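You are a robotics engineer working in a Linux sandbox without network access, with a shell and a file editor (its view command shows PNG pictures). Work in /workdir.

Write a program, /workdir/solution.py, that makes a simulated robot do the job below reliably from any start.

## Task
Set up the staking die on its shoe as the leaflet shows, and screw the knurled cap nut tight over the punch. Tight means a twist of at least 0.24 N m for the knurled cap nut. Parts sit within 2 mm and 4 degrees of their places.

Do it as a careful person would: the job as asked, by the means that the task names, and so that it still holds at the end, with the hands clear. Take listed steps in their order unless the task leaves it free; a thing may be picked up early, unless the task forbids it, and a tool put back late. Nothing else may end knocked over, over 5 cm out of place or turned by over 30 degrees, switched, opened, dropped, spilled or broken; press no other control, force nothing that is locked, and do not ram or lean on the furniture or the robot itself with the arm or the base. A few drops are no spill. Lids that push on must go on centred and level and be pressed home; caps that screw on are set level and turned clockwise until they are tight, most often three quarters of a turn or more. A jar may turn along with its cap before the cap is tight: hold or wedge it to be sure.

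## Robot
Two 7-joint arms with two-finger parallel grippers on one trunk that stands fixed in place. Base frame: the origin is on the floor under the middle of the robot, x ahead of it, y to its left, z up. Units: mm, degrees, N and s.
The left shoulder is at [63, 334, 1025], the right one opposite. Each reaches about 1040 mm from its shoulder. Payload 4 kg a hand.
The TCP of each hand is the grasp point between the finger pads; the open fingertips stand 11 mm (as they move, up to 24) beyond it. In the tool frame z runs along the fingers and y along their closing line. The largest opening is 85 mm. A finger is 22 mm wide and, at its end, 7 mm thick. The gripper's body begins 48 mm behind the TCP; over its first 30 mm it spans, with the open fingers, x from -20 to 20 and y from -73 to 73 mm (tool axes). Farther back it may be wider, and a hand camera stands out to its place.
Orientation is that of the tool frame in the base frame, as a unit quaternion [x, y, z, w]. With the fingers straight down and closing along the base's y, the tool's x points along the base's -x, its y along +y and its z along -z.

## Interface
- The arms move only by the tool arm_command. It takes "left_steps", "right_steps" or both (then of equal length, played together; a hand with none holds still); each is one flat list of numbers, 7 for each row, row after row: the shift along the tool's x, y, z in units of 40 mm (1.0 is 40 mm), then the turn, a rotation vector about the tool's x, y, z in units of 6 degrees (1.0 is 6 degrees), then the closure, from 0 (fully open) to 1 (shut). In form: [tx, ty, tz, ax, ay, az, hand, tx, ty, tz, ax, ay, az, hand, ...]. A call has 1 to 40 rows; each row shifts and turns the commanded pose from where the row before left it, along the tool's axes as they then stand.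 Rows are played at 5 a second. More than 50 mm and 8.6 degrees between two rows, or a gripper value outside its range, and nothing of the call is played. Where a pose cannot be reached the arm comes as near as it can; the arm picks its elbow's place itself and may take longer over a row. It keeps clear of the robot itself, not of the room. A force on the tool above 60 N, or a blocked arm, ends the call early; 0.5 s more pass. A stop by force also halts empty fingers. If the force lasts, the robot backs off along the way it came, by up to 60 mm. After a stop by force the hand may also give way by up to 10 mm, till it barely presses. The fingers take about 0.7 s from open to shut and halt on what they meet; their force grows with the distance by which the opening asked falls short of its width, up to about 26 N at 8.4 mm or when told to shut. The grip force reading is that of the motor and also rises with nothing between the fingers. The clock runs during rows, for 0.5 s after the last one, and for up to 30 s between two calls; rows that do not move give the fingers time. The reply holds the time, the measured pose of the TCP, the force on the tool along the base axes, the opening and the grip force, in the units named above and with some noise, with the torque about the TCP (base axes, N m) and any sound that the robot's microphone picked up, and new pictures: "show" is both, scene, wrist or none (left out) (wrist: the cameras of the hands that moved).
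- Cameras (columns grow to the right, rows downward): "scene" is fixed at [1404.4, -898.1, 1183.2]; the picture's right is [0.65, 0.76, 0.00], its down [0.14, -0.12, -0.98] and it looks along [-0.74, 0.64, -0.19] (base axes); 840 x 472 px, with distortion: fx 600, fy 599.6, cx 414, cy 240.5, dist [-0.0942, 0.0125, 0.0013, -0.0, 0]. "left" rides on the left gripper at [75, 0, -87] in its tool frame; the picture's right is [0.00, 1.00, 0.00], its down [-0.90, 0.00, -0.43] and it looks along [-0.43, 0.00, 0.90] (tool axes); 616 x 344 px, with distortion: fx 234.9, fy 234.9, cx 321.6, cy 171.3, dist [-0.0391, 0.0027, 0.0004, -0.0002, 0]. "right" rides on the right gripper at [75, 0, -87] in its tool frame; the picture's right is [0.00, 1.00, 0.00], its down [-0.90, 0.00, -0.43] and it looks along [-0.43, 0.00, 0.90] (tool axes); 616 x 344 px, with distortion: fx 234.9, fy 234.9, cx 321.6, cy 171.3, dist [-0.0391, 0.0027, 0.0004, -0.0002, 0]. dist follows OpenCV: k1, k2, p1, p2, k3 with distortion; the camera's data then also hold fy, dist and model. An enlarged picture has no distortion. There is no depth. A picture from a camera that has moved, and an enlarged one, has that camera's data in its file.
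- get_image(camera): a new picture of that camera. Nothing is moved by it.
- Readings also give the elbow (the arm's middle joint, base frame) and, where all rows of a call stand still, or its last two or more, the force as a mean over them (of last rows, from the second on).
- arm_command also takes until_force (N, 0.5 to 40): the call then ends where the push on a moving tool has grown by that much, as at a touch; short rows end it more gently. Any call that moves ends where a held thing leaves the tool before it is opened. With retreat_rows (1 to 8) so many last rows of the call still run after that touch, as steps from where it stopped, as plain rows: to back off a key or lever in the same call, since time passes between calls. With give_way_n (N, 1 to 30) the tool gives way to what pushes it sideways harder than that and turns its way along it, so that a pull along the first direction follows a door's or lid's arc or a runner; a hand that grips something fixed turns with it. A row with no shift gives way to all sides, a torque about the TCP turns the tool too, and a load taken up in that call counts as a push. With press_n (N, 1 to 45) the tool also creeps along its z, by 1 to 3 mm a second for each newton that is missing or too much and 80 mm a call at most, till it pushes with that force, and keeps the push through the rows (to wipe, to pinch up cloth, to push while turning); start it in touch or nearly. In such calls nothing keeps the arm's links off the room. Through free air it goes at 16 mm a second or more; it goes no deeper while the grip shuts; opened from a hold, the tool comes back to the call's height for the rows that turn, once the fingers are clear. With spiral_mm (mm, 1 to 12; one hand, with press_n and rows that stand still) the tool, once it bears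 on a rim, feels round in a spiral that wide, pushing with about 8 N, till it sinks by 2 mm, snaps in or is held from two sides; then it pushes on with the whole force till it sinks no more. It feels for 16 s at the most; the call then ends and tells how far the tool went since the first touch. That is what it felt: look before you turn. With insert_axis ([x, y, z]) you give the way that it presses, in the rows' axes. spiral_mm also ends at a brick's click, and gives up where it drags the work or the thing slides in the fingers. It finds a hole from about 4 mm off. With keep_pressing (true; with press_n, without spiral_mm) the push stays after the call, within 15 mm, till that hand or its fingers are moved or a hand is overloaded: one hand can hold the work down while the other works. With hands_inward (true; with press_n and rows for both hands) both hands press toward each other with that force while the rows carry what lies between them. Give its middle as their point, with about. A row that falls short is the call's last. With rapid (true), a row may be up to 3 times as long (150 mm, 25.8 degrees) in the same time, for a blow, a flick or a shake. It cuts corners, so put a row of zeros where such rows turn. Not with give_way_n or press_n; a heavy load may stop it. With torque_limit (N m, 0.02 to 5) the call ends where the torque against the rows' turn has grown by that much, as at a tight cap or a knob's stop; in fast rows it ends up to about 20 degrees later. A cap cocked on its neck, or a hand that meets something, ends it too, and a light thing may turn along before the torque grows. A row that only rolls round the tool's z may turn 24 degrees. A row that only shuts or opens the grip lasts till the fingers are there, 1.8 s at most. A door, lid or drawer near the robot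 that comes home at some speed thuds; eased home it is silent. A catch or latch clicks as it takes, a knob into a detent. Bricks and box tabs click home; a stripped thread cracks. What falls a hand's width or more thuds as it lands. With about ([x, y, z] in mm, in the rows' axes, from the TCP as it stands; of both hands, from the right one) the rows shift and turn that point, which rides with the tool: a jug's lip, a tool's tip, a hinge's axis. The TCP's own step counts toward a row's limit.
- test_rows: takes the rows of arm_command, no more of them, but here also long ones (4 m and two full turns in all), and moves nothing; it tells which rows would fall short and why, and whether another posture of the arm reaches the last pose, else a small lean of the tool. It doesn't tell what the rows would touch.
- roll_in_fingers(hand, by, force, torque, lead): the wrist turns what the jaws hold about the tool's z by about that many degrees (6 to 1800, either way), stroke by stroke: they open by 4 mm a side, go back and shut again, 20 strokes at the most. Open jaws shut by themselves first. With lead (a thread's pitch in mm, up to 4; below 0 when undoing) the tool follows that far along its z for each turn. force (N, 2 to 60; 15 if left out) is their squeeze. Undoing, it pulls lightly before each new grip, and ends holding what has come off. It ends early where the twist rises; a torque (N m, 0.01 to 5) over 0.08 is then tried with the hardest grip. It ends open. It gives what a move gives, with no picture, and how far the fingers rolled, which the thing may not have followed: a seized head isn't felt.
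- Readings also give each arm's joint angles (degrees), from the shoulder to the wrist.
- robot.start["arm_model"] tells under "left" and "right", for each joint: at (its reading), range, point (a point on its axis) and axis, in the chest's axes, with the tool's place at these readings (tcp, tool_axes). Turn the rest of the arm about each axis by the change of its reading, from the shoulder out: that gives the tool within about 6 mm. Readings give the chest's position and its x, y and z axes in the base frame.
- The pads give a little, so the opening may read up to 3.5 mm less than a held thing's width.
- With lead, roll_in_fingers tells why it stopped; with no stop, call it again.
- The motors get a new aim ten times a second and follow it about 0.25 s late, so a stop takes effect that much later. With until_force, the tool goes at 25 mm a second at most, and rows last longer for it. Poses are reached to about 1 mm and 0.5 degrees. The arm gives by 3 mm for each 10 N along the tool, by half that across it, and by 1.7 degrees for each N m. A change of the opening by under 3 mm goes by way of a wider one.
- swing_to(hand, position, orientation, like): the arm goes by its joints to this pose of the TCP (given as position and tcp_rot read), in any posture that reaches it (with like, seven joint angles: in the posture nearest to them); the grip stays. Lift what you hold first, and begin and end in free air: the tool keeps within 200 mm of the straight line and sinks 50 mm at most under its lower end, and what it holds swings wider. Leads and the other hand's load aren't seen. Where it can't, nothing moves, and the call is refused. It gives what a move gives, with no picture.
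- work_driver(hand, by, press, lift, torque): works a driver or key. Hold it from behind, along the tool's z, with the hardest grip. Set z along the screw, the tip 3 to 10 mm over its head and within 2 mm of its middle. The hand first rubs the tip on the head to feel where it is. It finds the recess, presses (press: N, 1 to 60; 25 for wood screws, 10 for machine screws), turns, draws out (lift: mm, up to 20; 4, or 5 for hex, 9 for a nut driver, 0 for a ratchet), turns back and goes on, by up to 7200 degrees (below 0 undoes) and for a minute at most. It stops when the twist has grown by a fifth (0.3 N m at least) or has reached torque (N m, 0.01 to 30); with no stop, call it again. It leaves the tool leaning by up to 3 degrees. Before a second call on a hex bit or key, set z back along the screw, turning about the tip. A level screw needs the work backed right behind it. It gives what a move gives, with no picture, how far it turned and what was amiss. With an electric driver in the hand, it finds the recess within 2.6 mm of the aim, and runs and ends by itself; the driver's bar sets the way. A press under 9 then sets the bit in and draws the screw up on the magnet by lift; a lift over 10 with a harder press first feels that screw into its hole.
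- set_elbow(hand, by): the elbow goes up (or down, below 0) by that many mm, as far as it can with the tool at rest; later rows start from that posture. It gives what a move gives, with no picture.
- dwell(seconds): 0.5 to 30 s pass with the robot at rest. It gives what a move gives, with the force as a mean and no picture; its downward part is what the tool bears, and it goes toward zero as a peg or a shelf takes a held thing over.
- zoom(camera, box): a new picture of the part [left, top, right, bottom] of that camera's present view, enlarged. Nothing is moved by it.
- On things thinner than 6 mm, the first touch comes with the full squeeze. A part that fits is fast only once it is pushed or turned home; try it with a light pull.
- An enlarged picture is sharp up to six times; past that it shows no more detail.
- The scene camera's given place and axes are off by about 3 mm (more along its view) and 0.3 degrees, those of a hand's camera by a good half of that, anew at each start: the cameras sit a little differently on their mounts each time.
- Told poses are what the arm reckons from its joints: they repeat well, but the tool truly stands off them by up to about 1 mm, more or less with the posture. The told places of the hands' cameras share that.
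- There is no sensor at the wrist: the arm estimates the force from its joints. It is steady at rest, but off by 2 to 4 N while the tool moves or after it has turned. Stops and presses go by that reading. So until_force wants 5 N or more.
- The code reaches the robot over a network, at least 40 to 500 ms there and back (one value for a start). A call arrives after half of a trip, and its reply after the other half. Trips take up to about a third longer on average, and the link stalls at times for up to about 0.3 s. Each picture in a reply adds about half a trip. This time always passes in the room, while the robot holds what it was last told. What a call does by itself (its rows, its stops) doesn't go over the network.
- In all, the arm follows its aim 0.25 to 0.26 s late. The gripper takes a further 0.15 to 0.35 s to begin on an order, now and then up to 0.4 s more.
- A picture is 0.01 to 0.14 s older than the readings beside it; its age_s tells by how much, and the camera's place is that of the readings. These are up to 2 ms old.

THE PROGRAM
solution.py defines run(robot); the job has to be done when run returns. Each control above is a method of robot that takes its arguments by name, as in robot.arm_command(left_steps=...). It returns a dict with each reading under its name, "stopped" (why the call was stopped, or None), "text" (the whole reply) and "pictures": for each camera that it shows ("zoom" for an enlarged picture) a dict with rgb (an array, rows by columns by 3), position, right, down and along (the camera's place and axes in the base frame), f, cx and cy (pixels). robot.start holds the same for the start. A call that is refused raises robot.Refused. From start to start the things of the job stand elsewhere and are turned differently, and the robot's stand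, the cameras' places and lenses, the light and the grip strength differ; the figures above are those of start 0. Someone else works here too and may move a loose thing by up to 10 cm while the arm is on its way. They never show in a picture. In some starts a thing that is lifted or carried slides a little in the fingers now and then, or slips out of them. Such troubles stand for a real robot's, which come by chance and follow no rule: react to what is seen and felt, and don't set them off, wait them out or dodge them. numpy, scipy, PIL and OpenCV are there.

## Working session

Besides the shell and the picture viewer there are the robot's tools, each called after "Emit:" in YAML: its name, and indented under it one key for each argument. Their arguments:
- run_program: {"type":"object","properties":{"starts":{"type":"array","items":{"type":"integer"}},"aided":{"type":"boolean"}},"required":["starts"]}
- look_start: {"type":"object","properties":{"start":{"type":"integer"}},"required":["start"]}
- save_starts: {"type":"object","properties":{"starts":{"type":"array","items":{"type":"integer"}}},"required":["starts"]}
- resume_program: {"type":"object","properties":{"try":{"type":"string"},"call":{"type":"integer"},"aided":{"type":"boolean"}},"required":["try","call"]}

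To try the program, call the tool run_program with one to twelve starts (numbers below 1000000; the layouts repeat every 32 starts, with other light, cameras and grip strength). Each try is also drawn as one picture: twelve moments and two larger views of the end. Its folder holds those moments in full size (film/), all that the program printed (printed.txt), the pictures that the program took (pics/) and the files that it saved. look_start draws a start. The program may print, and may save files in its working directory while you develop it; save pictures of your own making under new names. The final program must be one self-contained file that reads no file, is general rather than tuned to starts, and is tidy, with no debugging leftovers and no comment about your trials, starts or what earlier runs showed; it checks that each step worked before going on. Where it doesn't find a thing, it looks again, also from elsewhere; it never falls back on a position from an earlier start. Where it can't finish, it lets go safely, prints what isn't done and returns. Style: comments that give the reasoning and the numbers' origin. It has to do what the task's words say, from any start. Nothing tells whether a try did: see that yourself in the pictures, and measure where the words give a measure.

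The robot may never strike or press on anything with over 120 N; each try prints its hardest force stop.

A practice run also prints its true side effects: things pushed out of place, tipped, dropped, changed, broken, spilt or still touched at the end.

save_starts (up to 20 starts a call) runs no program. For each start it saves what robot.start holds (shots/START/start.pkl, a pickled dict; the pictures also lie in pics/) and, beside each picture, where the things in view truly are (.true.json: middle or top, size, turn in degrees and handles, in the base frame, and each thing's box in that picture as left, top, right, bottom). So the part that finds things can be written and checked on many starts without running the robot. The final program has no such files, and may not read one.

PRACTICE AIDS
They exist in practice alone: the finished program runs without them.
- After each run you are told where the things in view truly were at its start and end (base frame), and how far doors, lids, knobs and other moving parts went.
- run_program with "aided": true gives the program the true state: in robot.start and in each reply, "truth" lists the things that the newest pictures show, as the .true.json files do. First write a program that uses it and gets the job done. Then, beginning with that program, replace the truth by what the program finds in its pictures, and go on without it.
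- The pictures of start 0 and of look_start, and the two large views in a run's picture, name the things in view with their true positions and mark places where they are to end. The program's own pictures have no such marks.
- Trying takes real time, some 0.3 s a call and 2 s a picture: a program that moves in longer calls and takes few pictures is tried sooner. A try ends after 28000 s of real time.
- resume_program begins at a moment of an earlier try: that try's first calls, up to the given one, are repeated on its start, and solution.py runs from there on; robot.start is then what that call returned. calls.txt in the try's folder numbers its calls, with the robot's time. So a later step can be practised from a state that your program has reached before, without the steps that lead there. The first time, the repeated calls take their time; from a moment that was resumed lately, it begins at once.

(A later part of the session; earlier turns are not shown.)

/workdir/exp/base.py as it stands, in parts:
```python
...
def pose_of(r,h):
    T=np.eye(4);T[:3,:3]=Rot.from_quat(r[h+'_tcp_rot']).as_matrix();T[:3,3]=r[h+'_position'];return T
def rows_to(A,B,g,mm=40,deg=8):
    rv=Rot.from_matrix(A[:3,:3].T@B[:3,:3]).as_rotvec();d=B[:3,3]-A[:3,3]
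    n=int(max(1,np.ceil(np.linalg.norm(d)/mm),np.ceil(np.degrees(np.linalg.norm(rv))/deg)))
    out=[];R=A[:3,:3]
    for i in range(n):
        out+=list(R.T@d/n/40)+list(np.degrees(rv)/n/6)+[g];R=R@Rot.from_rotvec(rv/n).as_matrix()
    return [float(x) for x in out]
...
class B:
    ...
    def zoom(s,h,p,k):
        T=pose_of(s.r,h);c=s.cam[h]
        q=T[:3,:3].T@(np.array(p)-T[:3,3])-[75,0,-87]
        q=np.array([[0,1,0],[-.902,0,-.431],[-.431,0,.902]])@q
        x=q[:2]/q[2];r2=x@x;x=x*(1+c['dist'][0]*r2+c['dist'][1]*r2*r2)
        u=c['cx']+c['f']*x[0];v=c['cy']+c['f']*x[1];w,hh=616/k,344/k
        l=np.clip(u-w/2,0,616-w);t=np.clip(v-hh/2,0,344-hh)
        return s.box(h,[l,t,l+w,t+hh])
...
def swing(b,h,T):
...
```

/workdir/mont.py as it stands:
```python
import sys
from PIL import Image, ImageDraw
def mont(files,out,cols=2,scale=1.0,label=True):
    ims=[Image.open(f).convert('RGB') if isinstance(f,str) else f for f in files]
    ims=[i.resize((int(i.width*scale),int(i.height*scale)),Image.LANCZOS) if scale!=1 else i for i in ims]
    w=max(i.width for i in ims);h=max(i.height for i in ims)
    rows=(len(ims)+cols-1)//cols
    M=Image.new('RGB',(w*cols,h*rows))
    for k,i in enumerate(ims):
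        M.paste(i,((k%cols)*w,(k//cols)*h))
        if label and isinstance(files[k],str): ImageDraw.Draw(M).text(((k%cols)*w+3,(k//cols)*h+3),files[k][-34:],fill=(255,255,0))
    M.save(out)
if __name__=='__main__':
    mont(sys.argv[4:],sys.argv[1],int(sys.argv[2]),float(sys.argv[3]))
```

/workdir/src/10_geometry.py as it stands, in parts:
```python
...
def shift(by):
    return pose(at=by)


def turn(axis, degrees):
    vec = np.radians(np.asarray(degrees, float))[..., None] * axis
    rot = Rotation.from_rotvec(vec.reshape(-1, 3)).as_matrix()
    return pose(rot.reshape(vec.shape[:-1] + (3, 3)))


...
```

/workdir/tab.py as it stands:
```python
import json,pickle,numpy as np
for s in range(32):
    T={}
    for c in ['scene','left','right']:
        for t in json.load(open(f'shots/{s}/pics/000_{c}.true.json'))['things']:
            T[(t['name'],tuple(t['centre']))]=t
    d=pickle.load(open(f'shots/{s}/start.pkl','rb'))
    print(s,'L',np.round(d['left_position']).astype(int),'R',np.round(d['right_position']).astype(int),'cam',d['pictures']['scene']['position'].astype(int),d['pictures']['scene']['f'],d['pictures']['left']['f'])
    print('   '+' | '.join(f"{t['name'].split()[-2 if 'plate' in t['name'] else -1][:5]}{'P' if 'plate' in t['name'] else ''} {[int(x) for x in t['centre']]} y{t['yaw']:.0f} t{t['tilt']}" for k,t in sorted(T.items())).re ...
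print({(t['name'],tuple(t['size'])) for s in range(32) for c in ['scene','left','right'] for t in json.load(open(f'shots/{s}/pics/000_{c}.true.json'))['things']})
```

```bash
cd /workdir && cat exp/manual.py && python3 tab.py | head -150
```

```text
import cv2
import numpy as np
from scipy import ndimage
from scipy.spatial import cKDTree
from scipy.spatial.transform import Rotation

# ---------------------------------------------------------------------------
# Geometry. Poses are 4x4 matrices (or stacks of them); mm and degrees.
# ---------------------------------------------------------------------------

X, Y, Z = np.eye(3)


def unit(v):
    return v / np.maximum(np.linalg.norm(v, axis=-1, keepdims=True), 1e-12)


def pose(rot=np.eye(3), at=(0, 0, 0)):
    rot, at = np.asarray(rot, float), np.asarray(at, float)
    T = np.zeros(np.broadcast_shapes(rot.shape[:-2], at.shape[:-1]) + (4, 4))
    T[..., :3, :3], T[..., :3, 3], T[..., 3, 3] = rot, at, 1
    return T


def shift(by):
    return pose(at=by)


def turn(axis, degrees):
    vec = np.radians(np.asarray(degrees, float))[..., None] * axis
    rot = Rotation.from_rotvec(vec.reshape(-1, 3)).as_matrix()
    return pose(rot.reshape(vec.shape[:-1] + (3, 3)))


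def inverse(T):
    rot = np.swapaxes(T[..., :3, :3], -1, -2)
    return pose(rot, -(rot @ T[..., :3, 3:])[..., 0])


def carry(T, points):
    """Points (n, 3) through one pose, or through each of a stack."""
    return points @ np.swapaxes(T[..., :3, :3], -1, -2) + T[..., None, :3, 3]


def turn_vector(A, B):
    """The turn from pose A to pose B, in A's axes."""
    return Rotation.from_matrix(A[:3, :3].T @ B[:3, :3]).as_rotvec(degrees=True)


def angle(a, b):
    return np.degrees(np.arccos(np.clip(np.sum(unit(a) * unit(b), -1), -1, 1)))


def heading(v):
    return np.degrees(np.arctan2(v[..., 1], v[..., 0]))


def grid(*axes):
    return np.stack(np.meshgrid(*axes, indexing="ij"), -1).reshape(-1, len(axes)).astype(float)


# ---------------------------------------------------------------------------
# Arm kinematics
# ---------------------------------------------------------------------------

class Kinematics:
    """One arm, from the joint axes that robot.start tells."""

    def __init__(self, start, side):
        model = start["arm_model"][side]
        chest = pose(np.array(start["chest axes"]).T, start["chest position"])
        self.low, self.high = np.array(model["range"]).T
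        self.points = carry(chest, np.array(model["point"]))
        self.axes = unit(np.array(model["axis"]) @ chest[:3, :3].T)
        self.tool = chest @ pose(Rotation.from_matrix(np.array(model["tool_axes"]).T).as_matrix(), model["tcp"])
        # Wound back to all joints at zero the arm stands straight up, with
        # its joints about z, y, z, y, z, y, z.
        self.tool, self.points, self.axes = (a[0] for a in self.forward(-np.array([model["at"]])))
        self.sense = np.sign(self.axes.sum(1))
        self.shoulder = np.append(self.points[0, :2], self.points[1, 2])
        self.lengths = np.diff([*self.points[[1, 3, 5], 2], self.tool[2, 3]])

    def forward(self, q):
        """Tool poses, joint places and joint axes for postures q (n, 7)."""
        T = np.tile(np.eye(4), (len(q), 1, 1))
        points, axes = [], []
        for point, axis, by in zip(self.points, self.axes, q.T):
            points.append(T[:, :3, :3] @ point + T[:, :3, 3])
            axes.append(T[:, :3, :3] @ axis)
            T = T @ shift(point) @ turn(axis, by) @ shift(-point)
        return T @ self.tool, np.stack(points, 1), np.stack(axes, 1)

    def follow(self, q, goals, rounds=5):
        """The postures nearest to q that reach the goals, as rows would find them."""
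        for _ in range(rounds + 1):
            T, points, axes = self.forward(q)
            twist = Rotation.from_matrix(goals[:, :3, :3] @ np.swapaxes(T[:, :3, :3], 1, 2)).as_rotvec()
            error = np.hstack([(goals[:, :3, 3] - T[:, :3, 3]) / 300, twist])  # 300 mm count as a radian
            J = np.concatenate([np.cross(axes, T[:, None, :3, 3] - points) / 300, axes], 2)
            step = J @ np.linalg.solve(np.swapaxes(J, 1, 2) @ J + 1e-3 * np.eye(6), error[..., None])
            q = q + np.clip(np.degrees(step[..., 0]), -20, 20)
        return np.where(np.linalg.norm(error, axis=1, keepdims=True) < 0.003, q, 999.0)

    def solve(self, goals, swivel):
        """Elbow-up postures for the goals, the elbow swung aside by swivel degrees.

        The closed form for a ball shoulder and wrist gives the first guess;
        follow() then takes out the few mm by which the real joints are offset.
        """
        upper, fore, hand = self.lengths
        reach = goals[:, :3, 3] - hand * goals[:, :3, 2] - self.shoulder
        far = np.clip(np.linalg.norm(reach, axis=1), 200, upper + fore - 2)
        way = unit(reach)
        up = unit(Z - way * way[:, 2:])
        up = (turn(way, np.broadcast_to(swivel, len(way)))[:, :3, :3] @ up[..., None])[..., 0]
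        lift = np.arccos((upper ** 2 + far ** 2 - fore ** 2) / (2 * upper * far))[:, None]
        bend = np.degrees(np.arccos((far ** 2 - upper ** 2 - fore ** 2) / (2 * upper * fore)))
        along, hinge = way * np.cos(lift) + up * np.sin(lift), np.cross(up, way)
        at_elbow = np.stack([np.cross(hinge, along), hinge, along], 2)
        at_wrist = np.swapaxes(at_elbow @ turn(Y, bend)[:, :3, :3], 1, 2) @ goals[:, :3, :3] @ self.tool[:3, :3].T
        q = np.column_stack([*self.ball_joint(at_elbow), bend, *self.ball_joint(at_wrist)])
        return self.follow(q * self.sense, goals)

    @staticmethod
    def ball_joint(R):
        return heading(R[:, :, 2]), angle(R[:, :, 2], Z), heading(R[:, 2] * [-1, 1, 1])

    def room(self, q):
        """Degrees left to the nearest joint end, a stretched elbow or a straight wrist."""
        return np.minimum(np.minimum(q - self.low, self.high - q).min(-1), np.minimum(q[..., 3] - 12, q[..., 5] - 5))


import time, pickle
import numpy as np
from scipy.spatial.transform import Rotation as Rot
def pose_of(r,h):
    T=np.eye(4);T[:3,:3]=Rot.from_quat(r[h+'_tcp_rot']).as_matrix();T[:3,3]=r[h+'_position'];return T
def rows_to(A,B,g,mm=40,deg=8):
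    rv=Rot.from_matrix(A[:3,:3].T@B[:3,:3]).as_rotvec();d=B[:3,3]-A[:3,3]
    n=int(max(1,np.ceil(np.linalg.norm(d)/mm),np.ceil(np.degrees(np.linalg.norm(rv))/deg)))
    out=[];R=A[:3,:3]
    for i in range(n):
        out+=list(R.T@d/n/40)+list(np.degrees(rv)/n/6)+[g];R=R@Rot.from_rotvec(rv/n).as_matrix()
    return [float(x) for x in out]
def down(p,yaw=0,pitch=0,roll=0):
    T=np.eye(4);T[:3,:3]=Rot.from_euler('z',yaw,degrees=True).as_matrix()@np.diag([-1.,1,-1])@Rot.from_euler('yx',[pitch,roll],degrees=True).as_matrix();T[:3,3]=p;return T
class B:
    def __init__(s,robot):
        s.robot=robot;s.r=robot.start;s.g={'left':0,'right':0};s.cam=robot.start['pictures']
    def move(s,h,T,g=None,**k):
        if g is not None:s.g[h]=g
        t=time.time()
        s.r=s.robot.arm_command(**{h+'_steps':rows_to(pose_of(s.r,h),T,s.g[h],k.pop('mm',40))},**k)
        P=pose_of(s.r,h)
        print('move',h,T[:3,3].round(1),'err',(P[:3,3]-T[:3,3]).round(1),np.degrees(Rot.from_matrix(T[:3,:3].T@P[:3,:3]).as_rotvec()).round(2),s.r['stopped'],s.r[h+'_joint angles'],'F',s.r[h+'_force'],'t',s.r['time_s'],'real %.1f'%(time.time()-t))
    def zoom(s,h,p,k):
        T=pose_of(s.r,h);c=s.cam[h]
        q=T[:3,:3].T@(np.array(p)-T[:3,3])-[75,0,-87]
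        q=np.array([[0,1,0],[-.902,0,-.431],[-.431,0,.902]])@q
        x=q[:2]/q[2];r2=x@x;x=x*(1+c['dist'][0]*r2+c['dist'][1]*r2*r2)
        u=c['cx']+c['f']*x[0];v=c['cy']+c['f']*x[1];w,hh=616/k,344/k
        l=np.clip(u-w/2,0,616-w);t=np.clip(v-hh/2,0,344-hh)
        return s.box(h,[l,t,l+w,t+hh])
    def box(s,h,b):
        t=time.time()
        r=s.robot.zoom(camera=h,box=[float(x) for x in b]);p=r['pictures']['zoom']
        print('zoom',np.round(b),p['rgb'].shape,p['f'],p['cx'],p['cy'],r['text'][:30],'real %.1f'%(time.time()-t))
        return p
def look_pose(P,az,tilt,dist,ray=20):
    # camera on the tool's +x side; the target lies 'ray' degrees from tool z toward -x
    T=turn(Z,az)@turn(Y,180)@turn(Y,-(tilt-ray))
    t=np.array([75,0,-87])+dist*np.array([-np.sin(np.radians(ray)),0,np.cos(np.radians(ray))])
    return shift(np.array(P)-T[:3,:3]@t)@T
def swing(b,h,T):
    K=Kinematics(b.robot.start,h);sw=np.array([0,15,-15,30,-30,45,-45])
    q=K.solve(np.tile(T,(len(sw),1,1)),sw);ok=np.flatnonzero(K.room(q)>3)
    if not len(ok):print('no ik',T[:3,3]);return False
    q=q[ok[0]];t=time.time();q0=b.r[h+'_joint angles']
    try:
        b.r=b.robot.swing_to(hand=h,position=T[:3,3].tolist(),orientation=Rot.from_matrix(T[:3,:3]).as_quat().tolist(),like=q.tolist())
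    except b.robot.Refused as e:
        print('refused',e);return False
    P=pose_of(b.r,h)
    print('swing',h,T[:3,3].round(0),'err',(P[:3,3]-T[:3,3]).round(1),'dq',(q-q0).round(0),'qerr',(b.r[h+'_joint angles']-q).round(0),b.r['stopped'],b.r['time_s'],'real %.1f'%(time.time()-t))
    return True
def tip(w): return 11+np.sqrt(57.5**2-(w/2-5.5)**2)-44
def grip(b,h,w):
    b.g[h]=float(np.clip(1-w/85,0,1));b.r=b.robot.arm_command(**{h+'_steps':[0,0,0,0,0,0,b.g[h]]*2});print('grip',w,b.r[h+'_grip_width'],b.r[h+'_grasp_force'],b.r[h+'_force'],b.r['stopped'],extra(b.r))
def extra(r): return [l for l in r['text'].split('\n') if not any(k in l for k in ['time_s','_position','tcp_rot','_force:','_moment','grip_width','joint angles','_elbow','chest'])]
def tru(b,n):
    r=b.robot.get_image(camera='scene');print([(t['centre'],t['yaw'],t['tilt'],{k:v for k,v in t.items() if k not in('name','centre','yaw','tilt','size','box')}) for t in r['truth'] if n in t['name']])
def inhand(b,h,k):
    b.out.append((b.tag,h,{k:v for k,v in b.r.items() if k!='pictures'},b.zoom(h,carry(pose_of(b.r,h),np.array([[0,0,25]]))[0],k)))
def pickplace(b,h,name,Tp,G,w,Tg,up,k=3):
    b.tag=name
    swing(b,h,shift([0,0,130])@Tp@G);grip(b,h,w+16)
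    b.move(h,shift([0,0,30])@Tp@G);b.move(h,Tp@G,until_force=8);grip(b,h,0)
    b.move(h,shift([0,0,140])@Tp@G,mm=20);inhand(b,h,k)
    swing(b,h,shift([0,0,140])@Tg@G)
    b.move(h,shift([0,0,up])@Tg@G,mm=20);b.r=b.robot.dwell(seconds=.5);b.move(h,shift([0,0,up])@Tg@G,mm=20);inhand(b,h,k);inhand(b,h,1.2);tru(b,name)
    b.move(h,shift([0,0,-3])@Tg@G,until_force=10,mm=max(2,(up+8)/38));print(b.r['text']);tru(b,name)
def let(b,h,w,name):
    grip(b,h,w+12);b.move(h,shift([0,0,120])@pose_of(b.r,h));tru(b,name)
P1={'shoe':np.array([[1.0, 0.00034, -0.00053, 515.38982], [-0.00034, 1.0, 0.00137, 54.0631], [0.00053, -0.00137, 1.0, 739.55915], [0.0, 0.0, 0.0, 1.0]]),'pegs':np.array([[1.0, 0.00121, -0.00217, 675.17976], [-0.00121, 1.0, 0.00189, 19.1248], [0.00217, -0.00189, 1.0, 738.98703], [0.0, 0.0, 0.0, 1.0]]),'ribs':np.array([[1.0, -0.00013, -0.00153, 350.33616], [0.00014, 1.0, 0.00145, 19.07734], [0.00153, -0.00145, 1.0, 738.89111], [0.0, 0.0, 0.0, 1.0]]),'bush':np.array([[0.99951, 0.0313, -0.00073, 511.46098], [-0.0313, 0.9995, 0.00413, -73.52513], [0.00086, -0.0041, 0.99999, 739.62014], [0.0, 0.0, 0.0, 1.0]]),'nest':np.array([[-0.21666, -0.97625, -0.00159, 341.99755], [0.97625, -0.21666, 0.00116, -50.87733], [-0.00148, -0.0013, 1.0, 752.85934], [0.0, 0.0, 0.0, 1.0]]),'plate':np.array([[0.96387, -0.26247, 0.04539, 399.33328], [0.2527, 0.95493, 0.15572, 134.13368], [-0.08422, -0.13863, 0.98676, 748.49802], [0.0, 0.0, 0.0, 1.0]]),'punch':np.array([[0.548, 0.10201, -0.83024, 604.60606], [-0.83598, 0.03258, -0.54779, -19.79678], [-0.02883, 0.99425, 0.10313, 743.1977], [0.0, 0.0, 0.0, 1.0]]),'collar':np.array([[0.95113, 0.3088, -0.0014, 576.57472], [-0.3088, 0.95113, 0.00144, 157.46333], [0.00177, -0.00094, 1.0, 739.51898], [0.0, 0.0, 0.0, 1.0]]),'nut':np.array([[0.99967, -0.02579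, 0.00134, 460.21138], [0.02578, 0.99967, 0.00152, -129.79474], [-0.00138, -0.00149, 1.0, 739.77067], [0.0, 0.0, 0.0, 1.0]])}
def run(robot):
    np.set_printoptions(suppress=True,linewidth=200)
    b=B(robot);b.out=[];h='left';S=P1['shoe'];D=turn(Y,180)
    swing(b,'right',down([350,-450,1100],90))
    lev=lambda T,yaw:shift(T[:3,3])@turn(Z,yaw)
    try:
      pickplace(b,h,'bush',lev(P1['bush'],180),shift([0,0,13.5+tip(28)])@D,28,S@shift([0,0,8.5])@turn(Z,180),20);let(b,h,28,'bush')
      pickplace(b,h,'nest',P1['nest'],shift([0,0,2+tip(56)])@D,56,S@shift([0,0,20])@turn(Z,180),20,1.5);let(b,h,56,'nest')
      pickplace(b,h,'collar',lev(P1['collar'],90),shift([0,0,20+tip(28)])@D,28,S@shift([62,0,20])@turn(Z,180),80);let(b,h,28,'collar')
      pickplace(b,h,'collar',shift([604.5,-102.7,740])@turn(Z,0),shift([0,0,20+tip(28)])@D,28,S@shift([-62,0,20]),80);let(b,h,28,'collar')
      pickplace(b,h,'punch plate',P1['plate'],shift([0,0,2+tip(52)])@D,52,S@shift([0,0,60]),40,1.2);let(b,h,52,'punch plate')
      pickplace(b,h,'staking',P1['punch'],shift([0,0,58])@turn(Z,90)@turn(Y,50)@shift([0,0,tip(18)-5])@D,18,S@shift([0,0,36])@turn(Z,150),60,2.5)
      grip(b,h,34);b.move(h,pose_of(b.r,h)@shift([0,0,-60]));b.move(h,shift([0,0,60])@pose_of(b.r,h));tru(b,'staking')
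      b.box('scene',[410,280,550,390]);print('NUT')
      pickplace(b,h,'knurled',lev(P1['nut'],200),shift([0,0,8+tip(36)])@D,36,S@shift([0,0,76])@turn(Z,300),35,2.5)
      b.box('scene',[410,280,550,390])
      for i in range(9):
        b.r=robot.arm_command(left_steps=[0,0,0,0,0,1,1]*5,press_n=5,torque_limit=0.3);print(b.r['left_position'],b.r['left_force'],b.r['left_moment'],b.r['left_joint angles'][6],extra(b.r));tru(b,'knurled')
        if b.r['stopped']:break
      b.box('scene',[410,280,550,390])
    finally:
      pickle.dump(b.out,open('views.pkl','wb'))
0 L [ 474  410 1113] R [ 495 -521 1045] cam [1404 -898 1183] 600.0 234.9
   punch [613,56,747] y-178 t84 | bush [549,259,752] y-163 t0 | nut [441,291,752] y42 t0 | leafl [490,457,873] y2 t0 | nestP [321,-37,755] y-13 t15 | punchP [333,151,768] y45 t0 | colla [449,228,760] y-69 t0 | colla [533,-15,760] y144 t0
1 L [ 429  167 1106] R [ 419 -191 1095] cam [1340 -179 1084] 600.0 234.9
   punch [578,-36,747] y-57 t84 | bush [511,-72,752] y142 t0 | nut [460,-129,752] y-11 t0 | leafl [549,330,873] y6 t0 | nestP [342,-50,762] y103 t0 | punchP [399,138,764] y15 t10 | colla [576,158,760] y49 t0 | colla [604,-102,760] y-126 t0
2 L [ 441  130 1066] R [ 483 -249 1061] cam [1264 -463 1269] 600.0 234.9
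   punch [842,25,747] y-20 t84 | bush [607,-132,752] y133 t0 | nut [508,-38,756] y-156 t12 | leafl [622,302,873] y3 t0 | nestP [400,-56,757] y18 t12 | punchP [467,82,768] y49 t0 | colla [620,-80,760] y-167 t0 | colla [694,-33,754] y91 t90
3 L [ 442  316 1059] R [ 452  -85 1107] cam [1435 -637 1390] 600.0 234.9
   punch [791,-27,747] y-19 t84 | bush [547,19,752] y30 t0 | nut [696,171,766] y-43 t0 | leafl [633,401,873] y3 t0 | nestP [631,-31,748] y161 t0 | punchP [508,245,757] y-1 t2 | colla [631,227,760] y99 t0 | colla [800,274,754] y-89 t90
4 L [ 507  350 1040] R [ 446 -115 1039] cam [1386 -188 1138] 583.5 234.9
   punch [566,57,747] y-131 t84 | bush [680,-10,752] y-138 t0 | nut [808,-64,758] y1 t90 | leafl [605,436,873] y2 t0 | nestP [389,57,752] y-78 t7 | punchP [532,261,758] y-26 t3 | colla [655,55,760] y-100 t0 | colla [857,72,760] y27 t0
5 L [ 520  248 1022] R [ 442 -129 1091] cam [1388 -154 1224] 597.0 234.9
   punch [659,197,747] y118 t84 | bush [509,-64,752] y143 t0 | nut [694,-164,752] y-48 t0 | leafl [550,344,873] y1 t0 | nestP [617,-53,748] y-29 t0 | punchP [386,153,760] y-9 t0 | colla [759,198,760] y103 t0 | colla [822,73,760] y-81 t0
6 L [ 520  352 1072] R [ 451  -91 1068] cam [1334 -311 1093] 600.0 234.9
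   punch [598,-93,747] y79 t84 | bush [587,-12,752] y-92 t0 | nut [791,154,752] y-134 t0 | leafl [542,352,873] y-2 t0 | nestP [518,-76,748] y88 t0 | punchP [520,164,757] y-160 t2 | colla [418,-19,766] y78 t0 | colla [802,13,754] y-90 t90
7 L [ 484  247 1029] R [ 488 -240 1019] cam [1554 -722 1193] 600.0 234.9
   punch [588,-108,747] y18 t84 | bush [776,-34,753] y143 t7 | nut [637,-38,752] y-143 t0 | leafl [582,349,873] y7 t0 | nestP [380,-85,762] y86 t0 | punchP [450,118,762] y-104 t15 | colla [684,-149,760] y-19 t0 | colla [746,195,760] y-91 t0
8 L [ 418  191 1076] R [ 506 -199 1030] cam [-437  300 1405] 600.0 234.9
   punch [865,-136,747] y103 t84 | bush [637,66,752] y-162 t0 | nut [692,-80,766] y113 t0 | leafl [775,225,873] y-39 t0 | nestP [428,-99,748] y103 t0 | punchP [412,91,767] y94 t13 | colla [542,-180,760] y165 t0 | colla [768,-153,760] y-84 t0 | impel [787,-313,756] y-45 t0
9 L [ 420  190 1089] R [ 417 -193 1100] cam [1275 -483 1167] 600.0 234.9
   punch [785,116,753] y67 t98 | bush [550,-15,752] y-27 t0 | nut [775,-129,760] y82 t30 | leafl [607,363,873] y2 t0 | nestP [345,-91,755] y104 t16 | punchP [445,18,762] y-92 t18 | colla [605,206,760] y127 t0 | colla [630,-59,760] y-175 t0
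10 L [ 490  391 1085] R [ 537  -81 1022] cam [1319 -376 1134] 600.0 234.9
   punch [889,137,747] y-63 t84 | bush [579,77,752] y-109 t0 | nut [686,69,752] y33 t0 | leafl [605,450,873] y-7 t0 | nestP [472,62,759] y154 t11 | punchP [526,274,758] y0 t3 | colla [696,-13,760] y102 t0 | colla [775,148,774] y-108 t0
11 L [ 485  244 1066] R [ 415 -198 1126] cam [-207  256 1179] 600.0 234.9
   punch [761,-152,747] y54 t84 | bush [739,71,752] y-17 t0 | nut [658,78,752] y-111 t0 | leafl [848,157,873] y-46 t0 | nestP [453,-67,748] y-115 t0 | punchP [516,171,766] y175 t8 | colla [519,-171,760] y102 t0 | colla [608,-201,774] y66 t0
12 L [ 468  277 1033] R [ 444 -120 1090] cam [1307 -166 1209] 600.0 234.9
   punch [624,223,747] y95 t84 | bush [642,-4,752] y63 t0 | nut [572,10,752] y76 t0 | leafl [630,388,873] y-5 t0 | nestP [517,204,748] y-33 t0 | punchP [400,125,768] y90 t0 | colla [478,-102,760] y86 t0 | colla [713,34,774] y-61 t0
13 L [ 425  450 1126] R [ 374  -33 1113] cam [1531 -402 1136] 600.0 234.9
   punch [448,273,747] y-44 t84 | bush [547,303,752] y-46 t0 | nut [583,42,752] y98 t0 | leafl [532,459,873] y-2 t0 | nestP [567,-35,748] y-162 t0 | punchP [351,226,767] y-107 t8 | colla [548,222,760] y-62 t0 | colla [643,292,760] y103 t0
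14 L [ 496  364 1019] R [ 455  -72 1043] cam [1307 -176 1161] 582.2 234.9
   punch [710,-95,753] y-98 t97 | bush [671,189,752] y126 t0 | nut [752,194,752] y158 t0 | leafl [667,337,873] y-1 t0 | nestP [496,-105,758] y163 t12 | punchP [500,152,763] y13 t8 | colla [462,69,766] y-174 t0 | colla [635,-108,760] y-108 t0
15 L [ 444  122 1066] R [ 520 -301 1027] cam [ 640 -856 1128] 581.0 234.9
   punch [472,-59,747] y-4 t84 | nut [882,-345,825] y-45 t0 | bush [668,-215,753] y-126 t8 | nut [659,-109,766] y125 t0 | leafl [792,172,873] y-46 t0 | nestP [556,-243,762] y-108 t0 | punchP [613,146,758] y-46 t3 | colla [539,-122,760] y55 t0 | colla [597,-137,760] y-77 t0 | impel [787,-313,756] y-45 t0
16 L [ 482  253 1072] R [ 520 -160 1041] cam [1597 -362 1260] 600.0 234.9
   punch [618,172,754] y-93 t67 | bush [727,-7,752] y33 t0 | nut [438,240,752] y-140 t0 | leafl [502,417,873] y3 t0 | nestP [465,14,748] y-162 t0 | punchP [348,191,765] y111 t8 | colla [560,-60,760] y73 t0 | colla [605,-16,754] y-90 t90
17 L [ 433  157 1102] R [ 398 -230 1114] cam [1603 -548 1232] 600.0 234.9
   punch [619,95,747] y3 t84 | bush [449,-82,752] y-111 t0 | nut [688,-104,759] y87 t25 | leafl [569,371,873] y12 t0 | nestP [576,-51,748] y178 t0 | punchP [409,-4,764] y-179 t7 | colla [548,195,760] y-40 t0 | colla [756,-2,760] y-167 t0
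18 L [ 489  238 1016] R [ 511 -186 1034] cam [1258 -490 1219] 600.0 234.9
   punch [649,-84,747] y-160 t84 | bush [500,-137,752] y-95 t0 | nut [750,-33,766] y0 t0 | leafl [591,348,873] y-4 t0 | nestP [545,-55,748] y-118 t0 | punchP [405,158,763] y-33 t8 | colla [648,-18,760] y-132 t0 | colla [794,175,760] y-75 t0
19 L [ 422  182 1075] R [ 500 -214 1053] cam [-264 -177 1070] 600.0 234.9
   punch [425,25,747] y-140 t84 | bush [768,-3,752] y37 t0 | nut [594,3,752] y0 t0 | leafl [569,414,873] y4 t0 | nestP [373,155,759] y-117 t11 | punchP [525,-82,754] y-165 t0 | colla [474,171,760] y-129 t0 | colla [539,248,760] y116 t0
20 L [ 461  287 1058] R [ 455  -64 1067] cam [1161 -416 1250] 600.0 234.9
   punch [597,-131,747] y104 t84 | bush [636,225,752] y-113 t0 | nut [825,150,752] y171 t0 | leafl [652,361,873] y-1 t0 | nestP [509,-118,748] y-97 t0 | punchP [337,38,758] y-109 t6 | colla [587,-76,760] y-138 t0 | colla [722,198,760] y160 t0
21 L [ 438  143 1068] R [ 394 -237 1116] cam [ 900 -812 1232] 563.6 234.9
   punch [678,-291,747] y-55 t84 | bush [651,-93,753] y36 t8 | nut [531,-184,758] y48 t90 | nestP [364,-42,758] y-66 t14 | punchP [513,128,767] y-19 t13 | colla [407,-150,760] y48 t0 | colla [498,-129,760] y133 t0
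22 L [ 440  318 1119] R [ 438 -139 1093] cam [1286 -353 1110] 600.0 234.9
   punch [630,-82,747] y65 t84 | bush [531,17,752] y-30 t0 | nut [822,159,752] y-12 t0 | leafl [614,408,873] y5 t0 | nestP [355,-81,756] y180 t18 | punchP [422,141,767] y38 t14 | colla [540,237,760] y-88 t0 | colla [616,6,760] y93 t0
23 L [ 409  210 1118] R [ 414 -201 1075] cam [1239 -452 1081] 600.0 234.9
   punch [765,81,747] y-91 t84 | bush [441,-94,752] y-12 t0 | nut [655,-14,766] y-65 t0 | leafl [520,348,873] y-2 t0 | nestP [286,-111,752] y-86 t8 | punchP [464,175,757] y18 t2 | colla [395,-171,760] y-91 t0 | colla [571,-109,760] y92 t0
24 L [ 417  194 1101] R [ 414 -199 1109] cam [1360 -129 1080] 600.0 234.9
   punch [681,-114,747] y-77 t84 | bush [741,12,752] y118 t0 | nut [748,-88,752] y-108 t0 | leafl [596,348,873] y3 t0 | nestP [568,-71,748] y124 t0 | punchP [332,106,766] y132 t5 | colla [454,-4,760] y-71 t0 | colla [745,151,754] y89 t90
25 L [ 479  256 1024] R [ 502 -210 1037] cam [1144 -496 1232] 600.0 234.9
   punch [576,203,747] y109 t84 | bush [566,145,752] y-93 t0 | nut [773,149,752] y-166 t0 | leafl [491,345,873] y0 t0 | nestP [322,-85,762] y160 t17 | punchP [514,-70,754] y-30 t0 | colla [665,-12,774] y-115 t0 | colla [677,-64,774] y14 t0
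26 L [ 488  465 1080] R [ 376  -11 1075] cam [1357 -746 1287] 600.0 234.9
   punch [648,224,747] y72 t84 | bush [796,201,752] y-128 t0 | nut [567,294,752] y7 t0 | leafl [556,469,873] y0 t0 | nestP [415,174,754] y178 t0 | punchP [406,274,760] y-172 t0 | colla [498,-25,760] y38 t0 | colla [556,42,760] y-150 t0
27 L [ 500  214 1031] R [ 504 -206 1027] cam [  934 -1043  1415] 600.0 234.9
   punch [681,-9,747] y-179 t84 | bush [616,-125,753] y-41 t7 | nut [723,-192,752] y80 t0 | leafl [801,176,873] y-42 t0 | nestP [329,-9,759] y153 t17 | punchP [476,185,763] y29 t16 | colla [503,-39,760] y-179 t0 | colla [653,88,760] y15 t0 | impel [787,-313,756] y-45 t0
28 L [ 453  299 1086] R [ 375  -27 1084] cam [1185 -179 1217] 600.0 234.9
   punch [410,171,747] y13 t84 | bush [505,242,752] y114 t0 | nut [580,18,752] y59 t0 | leafl [479,473,873] y-2 t0 | nestP [315,33,759] y-3 t13 | punchP [350,175,768] y90 t0 | colla [450,3,760] y-36 t0 | colla [526,90,760] y168 t0
29 L [ 440  134 1122] R [ 483 -249 1028] cam [1114 -711 1194] 600.0 234.9
   punch [657,-44,747] y-33 t84 | bush [548,-74,752] y-115 t0 | nut [781,-34,752] y50 t0 | leafl [631,332,873] y-11 t0 | nestP [414,-112,759] y-104 t11 | punchP [445,96,765] y-122 t10 | colla [539,-170,760] y-12 t0 | colla [821,-121,760] y-149 t0
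30 L [ 472  269 1036] R [ 441 -134 1076] cam [1368 -346 1124] 600.0 234.9
   punch [479,166,747] y58 t84 | bush [808,81,752] y134 t0 | nut [574,166,752] y-111 t0 | leafl [592,371,873] y2 t0 | nestP [548,-93,748] y90 t0 | punchP [433,34,765] y-102 t19 | colla [461,-119,760] y-166 t0 | colla [719,207,754] y-179 t90
31 L [ 510  186 1045] R [ 432 -157 1055] cam [1449 -232 1211] 600.0 234.9
   punch [709,179,747] y133 t84 | bush [862,119,752] y13 t0 | nut [593,-105,752] y-147 t0 | leafl [680,352,873] y6 t0 | nestP [437,-138,757] y73 t11 | punchP [494,126,765] y-139 t9 | colla [519,-91,760] y4 t0 | colla [732,-148,760] y29 t0
{('red stop collar', (28.0, 28.0, 40.0)), ('black staking punch', (18.0, 18.0, 63.0)), ('knurled cap nut', (36.0, 36.0, 25.0)), ('punch plate', (160.0, 52.0, 28.0)), ('orange nest plate', (86.0, 56.0, 16.0)), ('brass anvil bush', (28.0, 28.0, 24.0)), ('black thumb nut', (28.0, 28.0, 15.0)), ('scorched impeller', (68.0, 68.0, 32.0)), ('leaflet', (420.0, 193.0, 265.0))}
```

View /workdir/start0/pics/000_scene.png

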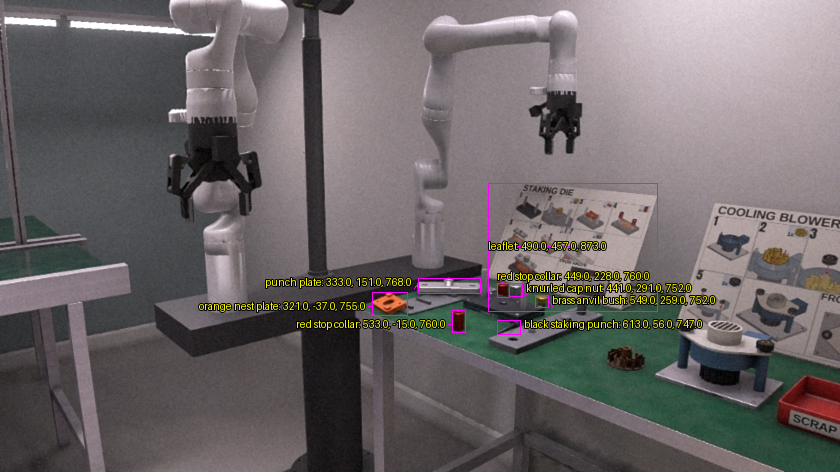

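```bash
cd /workdir && ls -lat v | head -50; ls shots/0 shots/0/pics; cat shots/0/pics/*scene*.true.json | head -60; ls runs/004_start1 runs/004_start1/pics | head -40
```

```text
total 10564
drwxr-xr-x 9 agent agent    4096 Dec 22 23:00 ..
-rw-r--r-- 1 agent agent 1748184 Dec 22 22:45 a.png
drwxr-xr-x 2 agent agent    4096 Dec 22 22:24 .
-rw-r--r-- 1 agent agent 3156449 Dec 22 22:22 scb.png
-rw-r--r-- 1 agent agent 3127405 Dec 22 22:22 sca.png
-rw-r--r-- 1 agent agent 2768898 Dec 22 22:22 a1.png
shots/0:
pics
start.pkl

shots/0/pics:
000_left.json
000_left.png
000_left.true.json
000_right.json
000_right.png
000_right.true.json
000_scene.json
000_scene.png
000_scene.true.json
{"time_s": 0.0, "things": [{"name": "brass anvil bush", "centre": [549.0, 259.0, 752.0], "size": [28.0, 28.0, 24.0], "yaw": -163.0, "tilt": 0, "foot_top_z": [740.0, 763.0], "box": [535, 295, 548, 307]}, {"name": "orange nest plate", "centre": [321.0, -37.0, 755.0], "size": [86.0, 56.0, 16.0], "yaw": -13.0, "tilt": 15, "foot_top_z": [740.0, 770.0], "box": [372, 292, 407, 315]}, {"name": "punch plate", "centre": [333.0, 151.0, 768.0], "size": [160.0, 52.0, 28.0], "yaw": 45.0, "tilt": 0, "foot_top_z": [754.0, 782.0], "box": [418, 278, 480, 293]}, {"name": "black staking punch", "centre": [613.0, 56.0, 747.0], "size": [18.0, 18.0, 63.0], "yaw": -178.0, "tilt": 84, "foot_top_z": [735.0, 759.0], "box": [497, 320, 520, 334]}, {"name": "red stop collar", "centre": [533.0, -15.0, 760.0], "size": [28.0, 28.0, 40.0], "yaw": 144.0, "tilt": 0, "foot_top_z": [740.0, 780.0], "box": [452, 310, 465, 332]}, {"name": "red stop collar", "centre": [449.0, 228.0, 760.0], "size": [28.0, 28.0, 40.0], "yaw": -69.0, "tilt": 0, "foot_top_z": [740.0, 780.0], "box": [497, 283, 509, 297]}, {"name": "knurled cap nut", "centre":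 [441.0, 291.0, 752.0], "size": [36.0, 36.0, 25.0], "yaw": 42.0, "tilt": 0, "foot_top_z": [740.0, 765.0], "box": [509, 283, 522, 296]}, {"name": "leaflet", "centre": [490.0, 457.0, 873.0], "size": [420.0, 193.0, 265.0], "yaw": 2.0, "tilt": 0, "foot_top_z": [740.0, 1005.0], "box": [488, 183, 657, 311]}]}runs/004_start1:
calls.txt
film
film.png
pics
printed.txt
solution.py
z0.png
z1.png
z2.png
z3.png
z4.png
z5.png
z6.png
z7.png

runs/004_start1/pics:
000_left.json
000_left.png
000_right.json
000_right.png
000_scene.json
000_scene.png
001_zoom.json
001_zoom.png
002_zoom.json
002_zoom.png
003_zoom.json
003_zoom.png
004_zoom.json
004_zoom.png
005_zoom.json
005_zoom.png
006_zoom.json
006_zoom.png
007_zoom.json
007_zoom.png
008_zoom.json
008_zoom.png
```

```bash
cd /workdir && ls runs/005_start1/pics runs/006_start1/pics | head -100; python3 mont.py v/a.png 3 0.8 $(ls runs/005_start1/pics/*.png | sed -n '1,15p')
```

```text
runs/005_start1/pics:
000_left.json
000_left.png
000_right.json
000_right.png
000_scene.json
000_scene.png
001_zoom.json
001_zoom.png
002_zoom.json
002_zoom.png
003_zoom.json
003_zoom.png
004_zoom.json
004_zoom.png
005_zoom.json
005_zoom.png
006_zoom.json
006_zoom.png
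010_zoom.json
010_zoom.png
012_zoom.json
012_zoom.png
019_zoom.json
019_zoom.png
020_zoom.json
020_zoom.png
023_zoom.json
023_zoom.png
024_zoom.json
024_zoom.png
028_zoom.json
028_zoom.png
029_zoom.json
029_zoom.png
032_zoom.json
032_zoom.png
033_zoom.json
033_zoom.png

runs/006_start1/pics:
000_left.json
000_left.png
000_right.json
000_right.png
000_scene.json
000_scene.png
001_zoom.json
001_zoom.png
002_zoom.json
002_zoom.png
003_zoom.json
003_zoom.png
004_zoom.json
004_zoom.png
005_zoom.json
005_zoom.png
006_zoom.json
006_zoom.png
007_zoom.json
007_zoom.png
008_zoom.json
008_zoom.png
009_zoom.json
009_zoom.png
010_zoom.json
010_zoom.png
015_zoom.json
015_zoom.png
019_zoom.json
019_zoom.png
022_zoom.json
022_zoom.png
026_zoom.json
026_zoom.png
030_zoom.json
030_zoom.png
033_zoom.json
033_zoom.png
037_zoom.json
037_zoom.png
040_zoom.json
040_zoom.png
044_zoom.json
044_zoom.png
048_zoom.json
048_zoom.png
052_zoom.json
052_zoom.png
056_zoom.json
056_zoom.png
060_zoom.json
060_zoom.png
063_zoom.json
063_zoom.png
067_zoom.json
067_zoom.png
070_zoom.json
070_zoom.png
074_zoom.json
```

View /workdir/v/a.png

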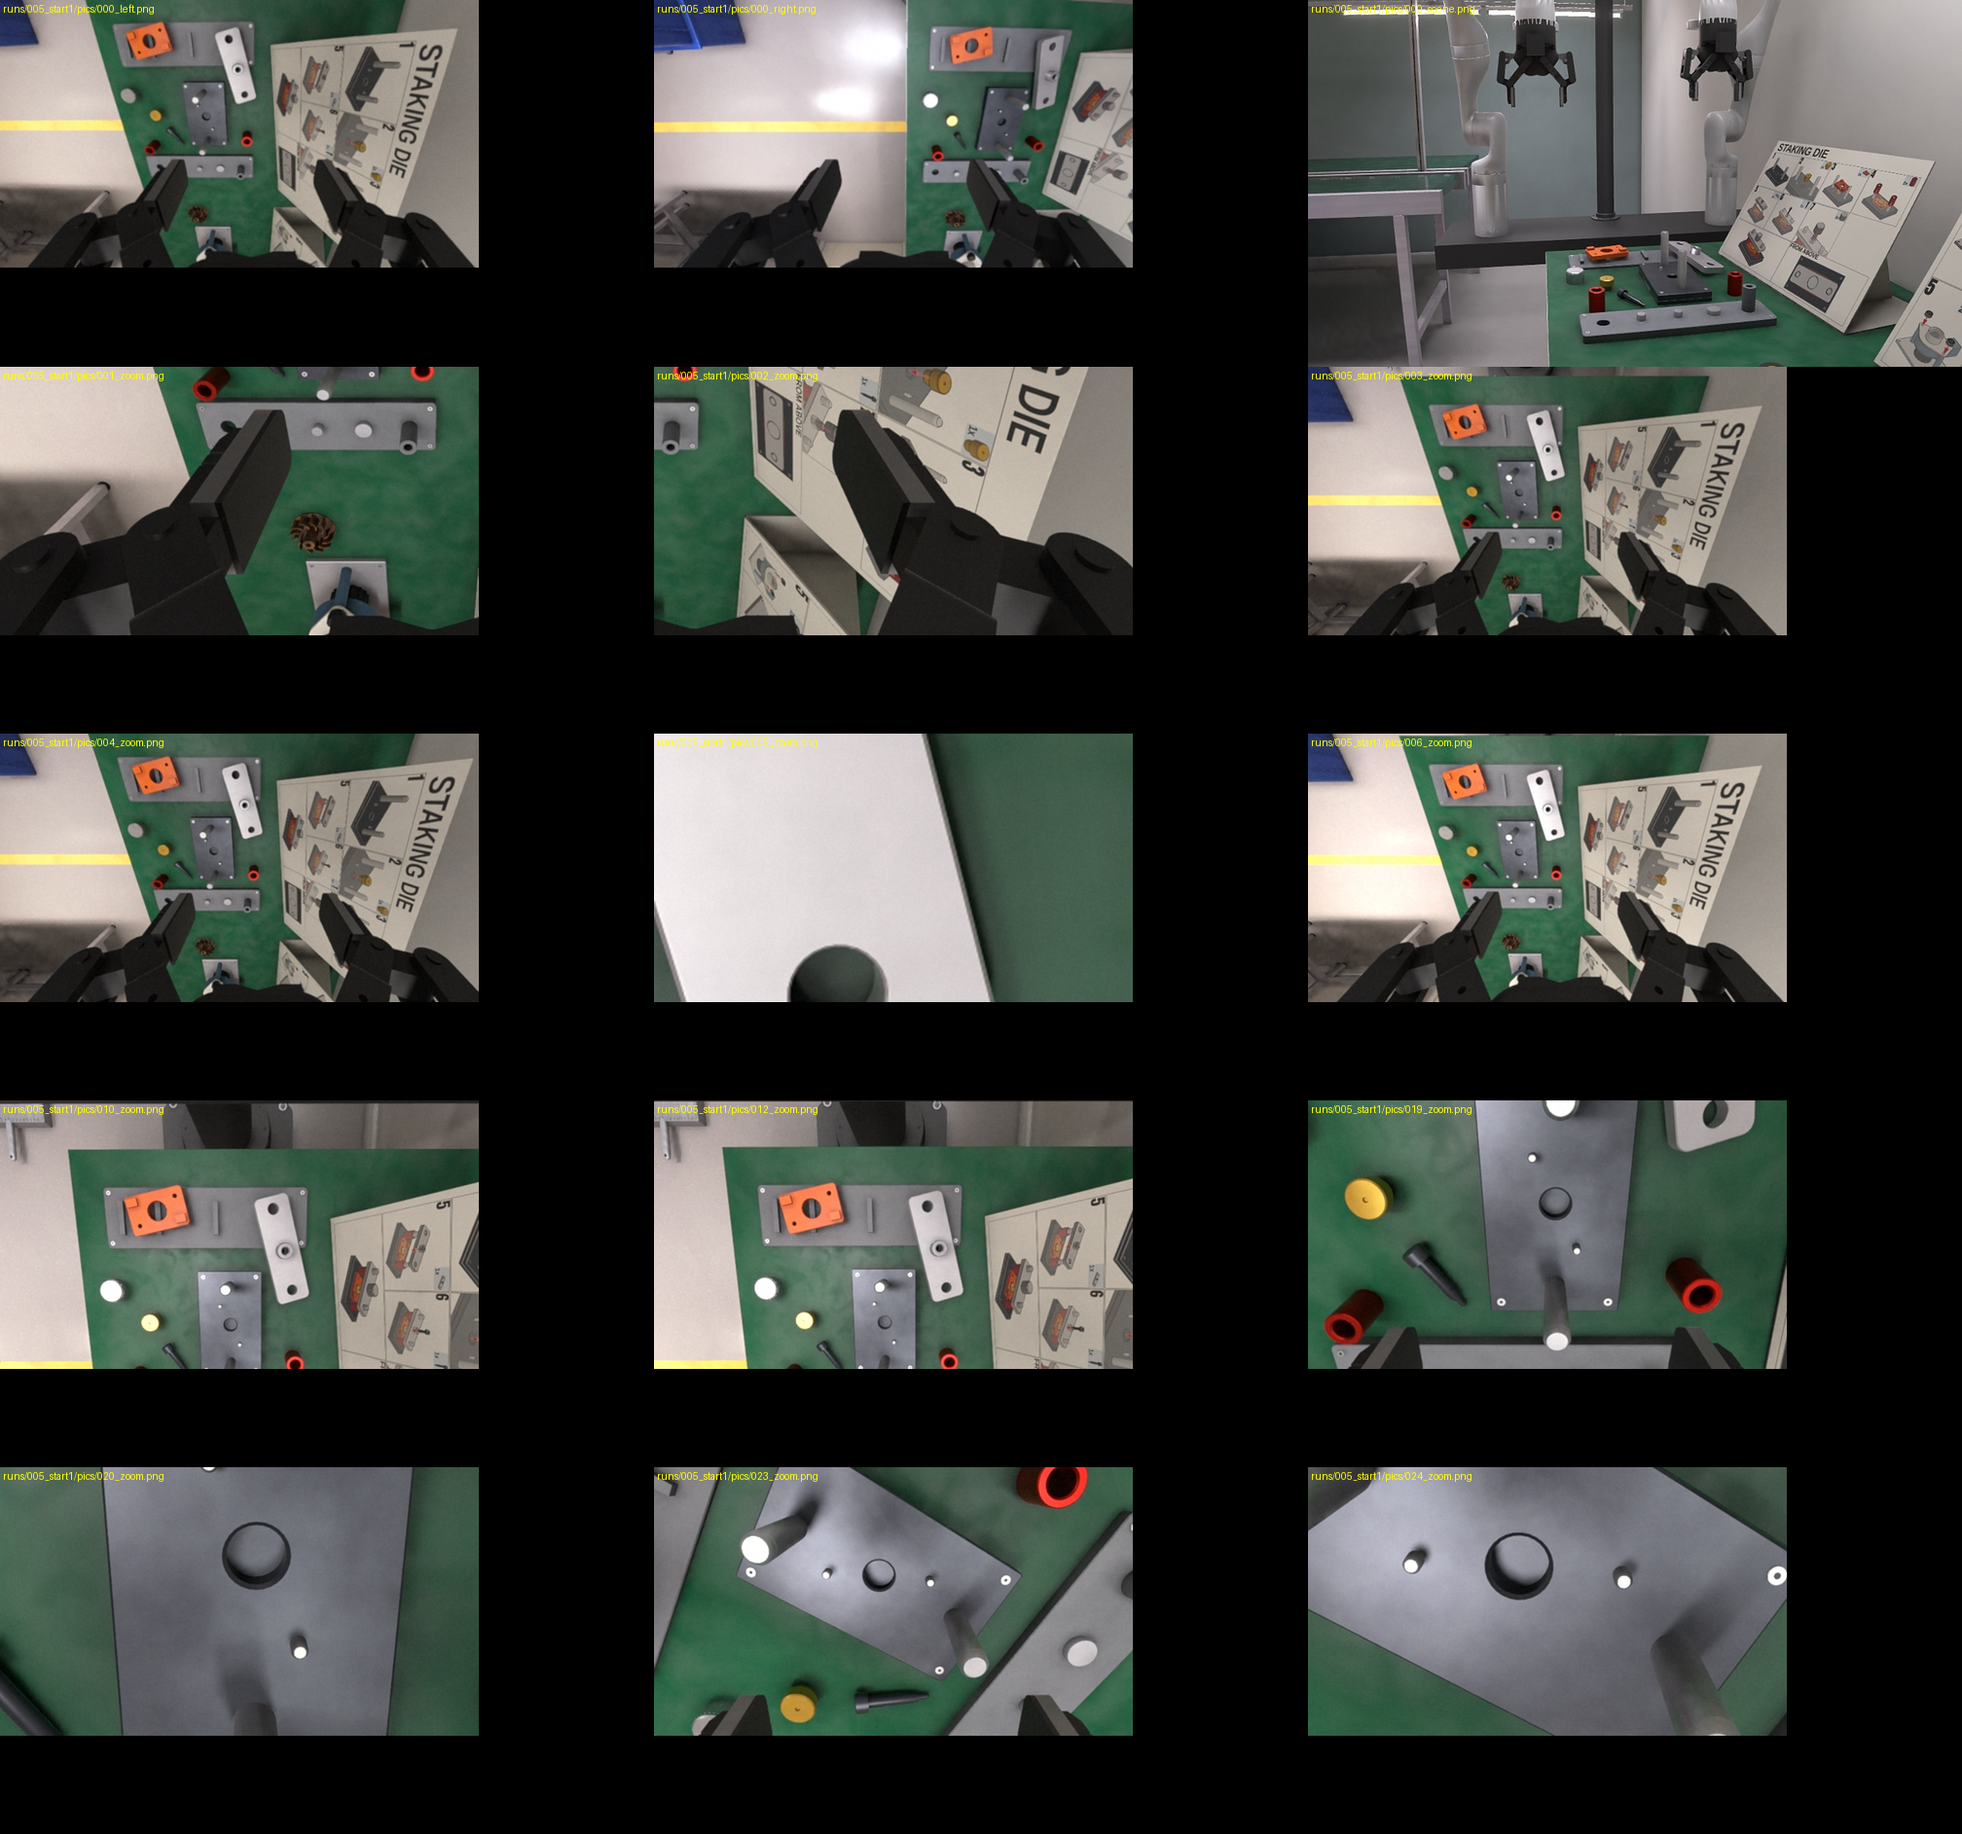

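```bash
cd /workdir && cat runs/005_start1/pics/010_zoom.json; echo; cat runs/005_start1/pics/000_left.json; echo
cat src/10_geometry.py src/50_kinematics.py exp/base.py > solution.py; cat >> solution.py <<'EOF'

def station(k,s):
    R=turn(Y,-(8+9*k))@turn(X,180)
    return shift([380+110*k,160*s,1190])@R@shift([-75,0,87])
def run(robot):
    np.set_printoptions(suppress=True,linewidth=200)
    b=B(robot);out=[]
    def both(A,Bb):
        l=rows_to(pose_of(b.r,'left'),A,0);r=rows_to(pose_of(b.r,'right'),Bb,0)
        n=max(len(l),len(r));l+=[0]*(n-len(l));r+=[0]*(n-len(r))
        b.r=robot.arm_command(left_steps=l,right_steps=r)
    up=lambda h:shift([0,0,max(0,1090-b.r[h+'_position'][2])])@pose_of(b.r,h)
    both(up('left'),up('right'))
    import io,contextlib
    with contextlib.redirect_stdout(io.StringIO()):
        ok=[swing(b,h,station(0,s)) for h,s in ((('right',-1),('left',1)) if b.r['left_position'][1]+b.r['right_position'][1]>0 else (('left',1),('right',-1)))]
    tr={}
    for k in range(4):
        if k:both(station(k,1),station(k,-1))
        for h in('left','right'):
            for l in(70,316):
                r=robot.zoom(camera=h,box=[l,45,l+257,188]);out.append((k,h,{a:v for a,v in b.r.items() if a!='pictures'},r['pictures']['zoom']))
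                for t in r.get('truth',[]):tr[(t['name'],tuple(t['centre']))]=t
    r=robot.zoom(camera='scene',box=[0,0,840,472]);out.append((9,'scene',{},r['pictures']['zoom']))
    print(ok,b.r['time_s'],(pose_of(b.r,'left')-station(3,1))[:3,3].round(1))
    pickle.dump((out,list(tr.values())),open('survey.pkl','wb'))
EOF
```

```text
{"position": [415.2, 96.3, 1260.1], "right": [0.0025, 1.0, 0.0011], "down": [0.9786, -0.0027, 0.2057], "along": [0.2057, 0.0005, -0.9786], "f": 408.6, "cx": 329.6, "cy": 294.2, "age_s": 0.086}
{"position": [353.6, 166.2, 1193.5], "right": [-0.0002, 1.0, -0.0026], "down": [0.9025, 0.0013, 0.4307], "along": [0.4307, -0.0022, -0.9025], "f": 234.9, "cx": 321.6, "cy": 171.3, "fy": 234.9, "dist": [-0.0391, 0.0027, 0.0004, -0.0002, 0], "model": "radial", "age_s": 0.097}
```

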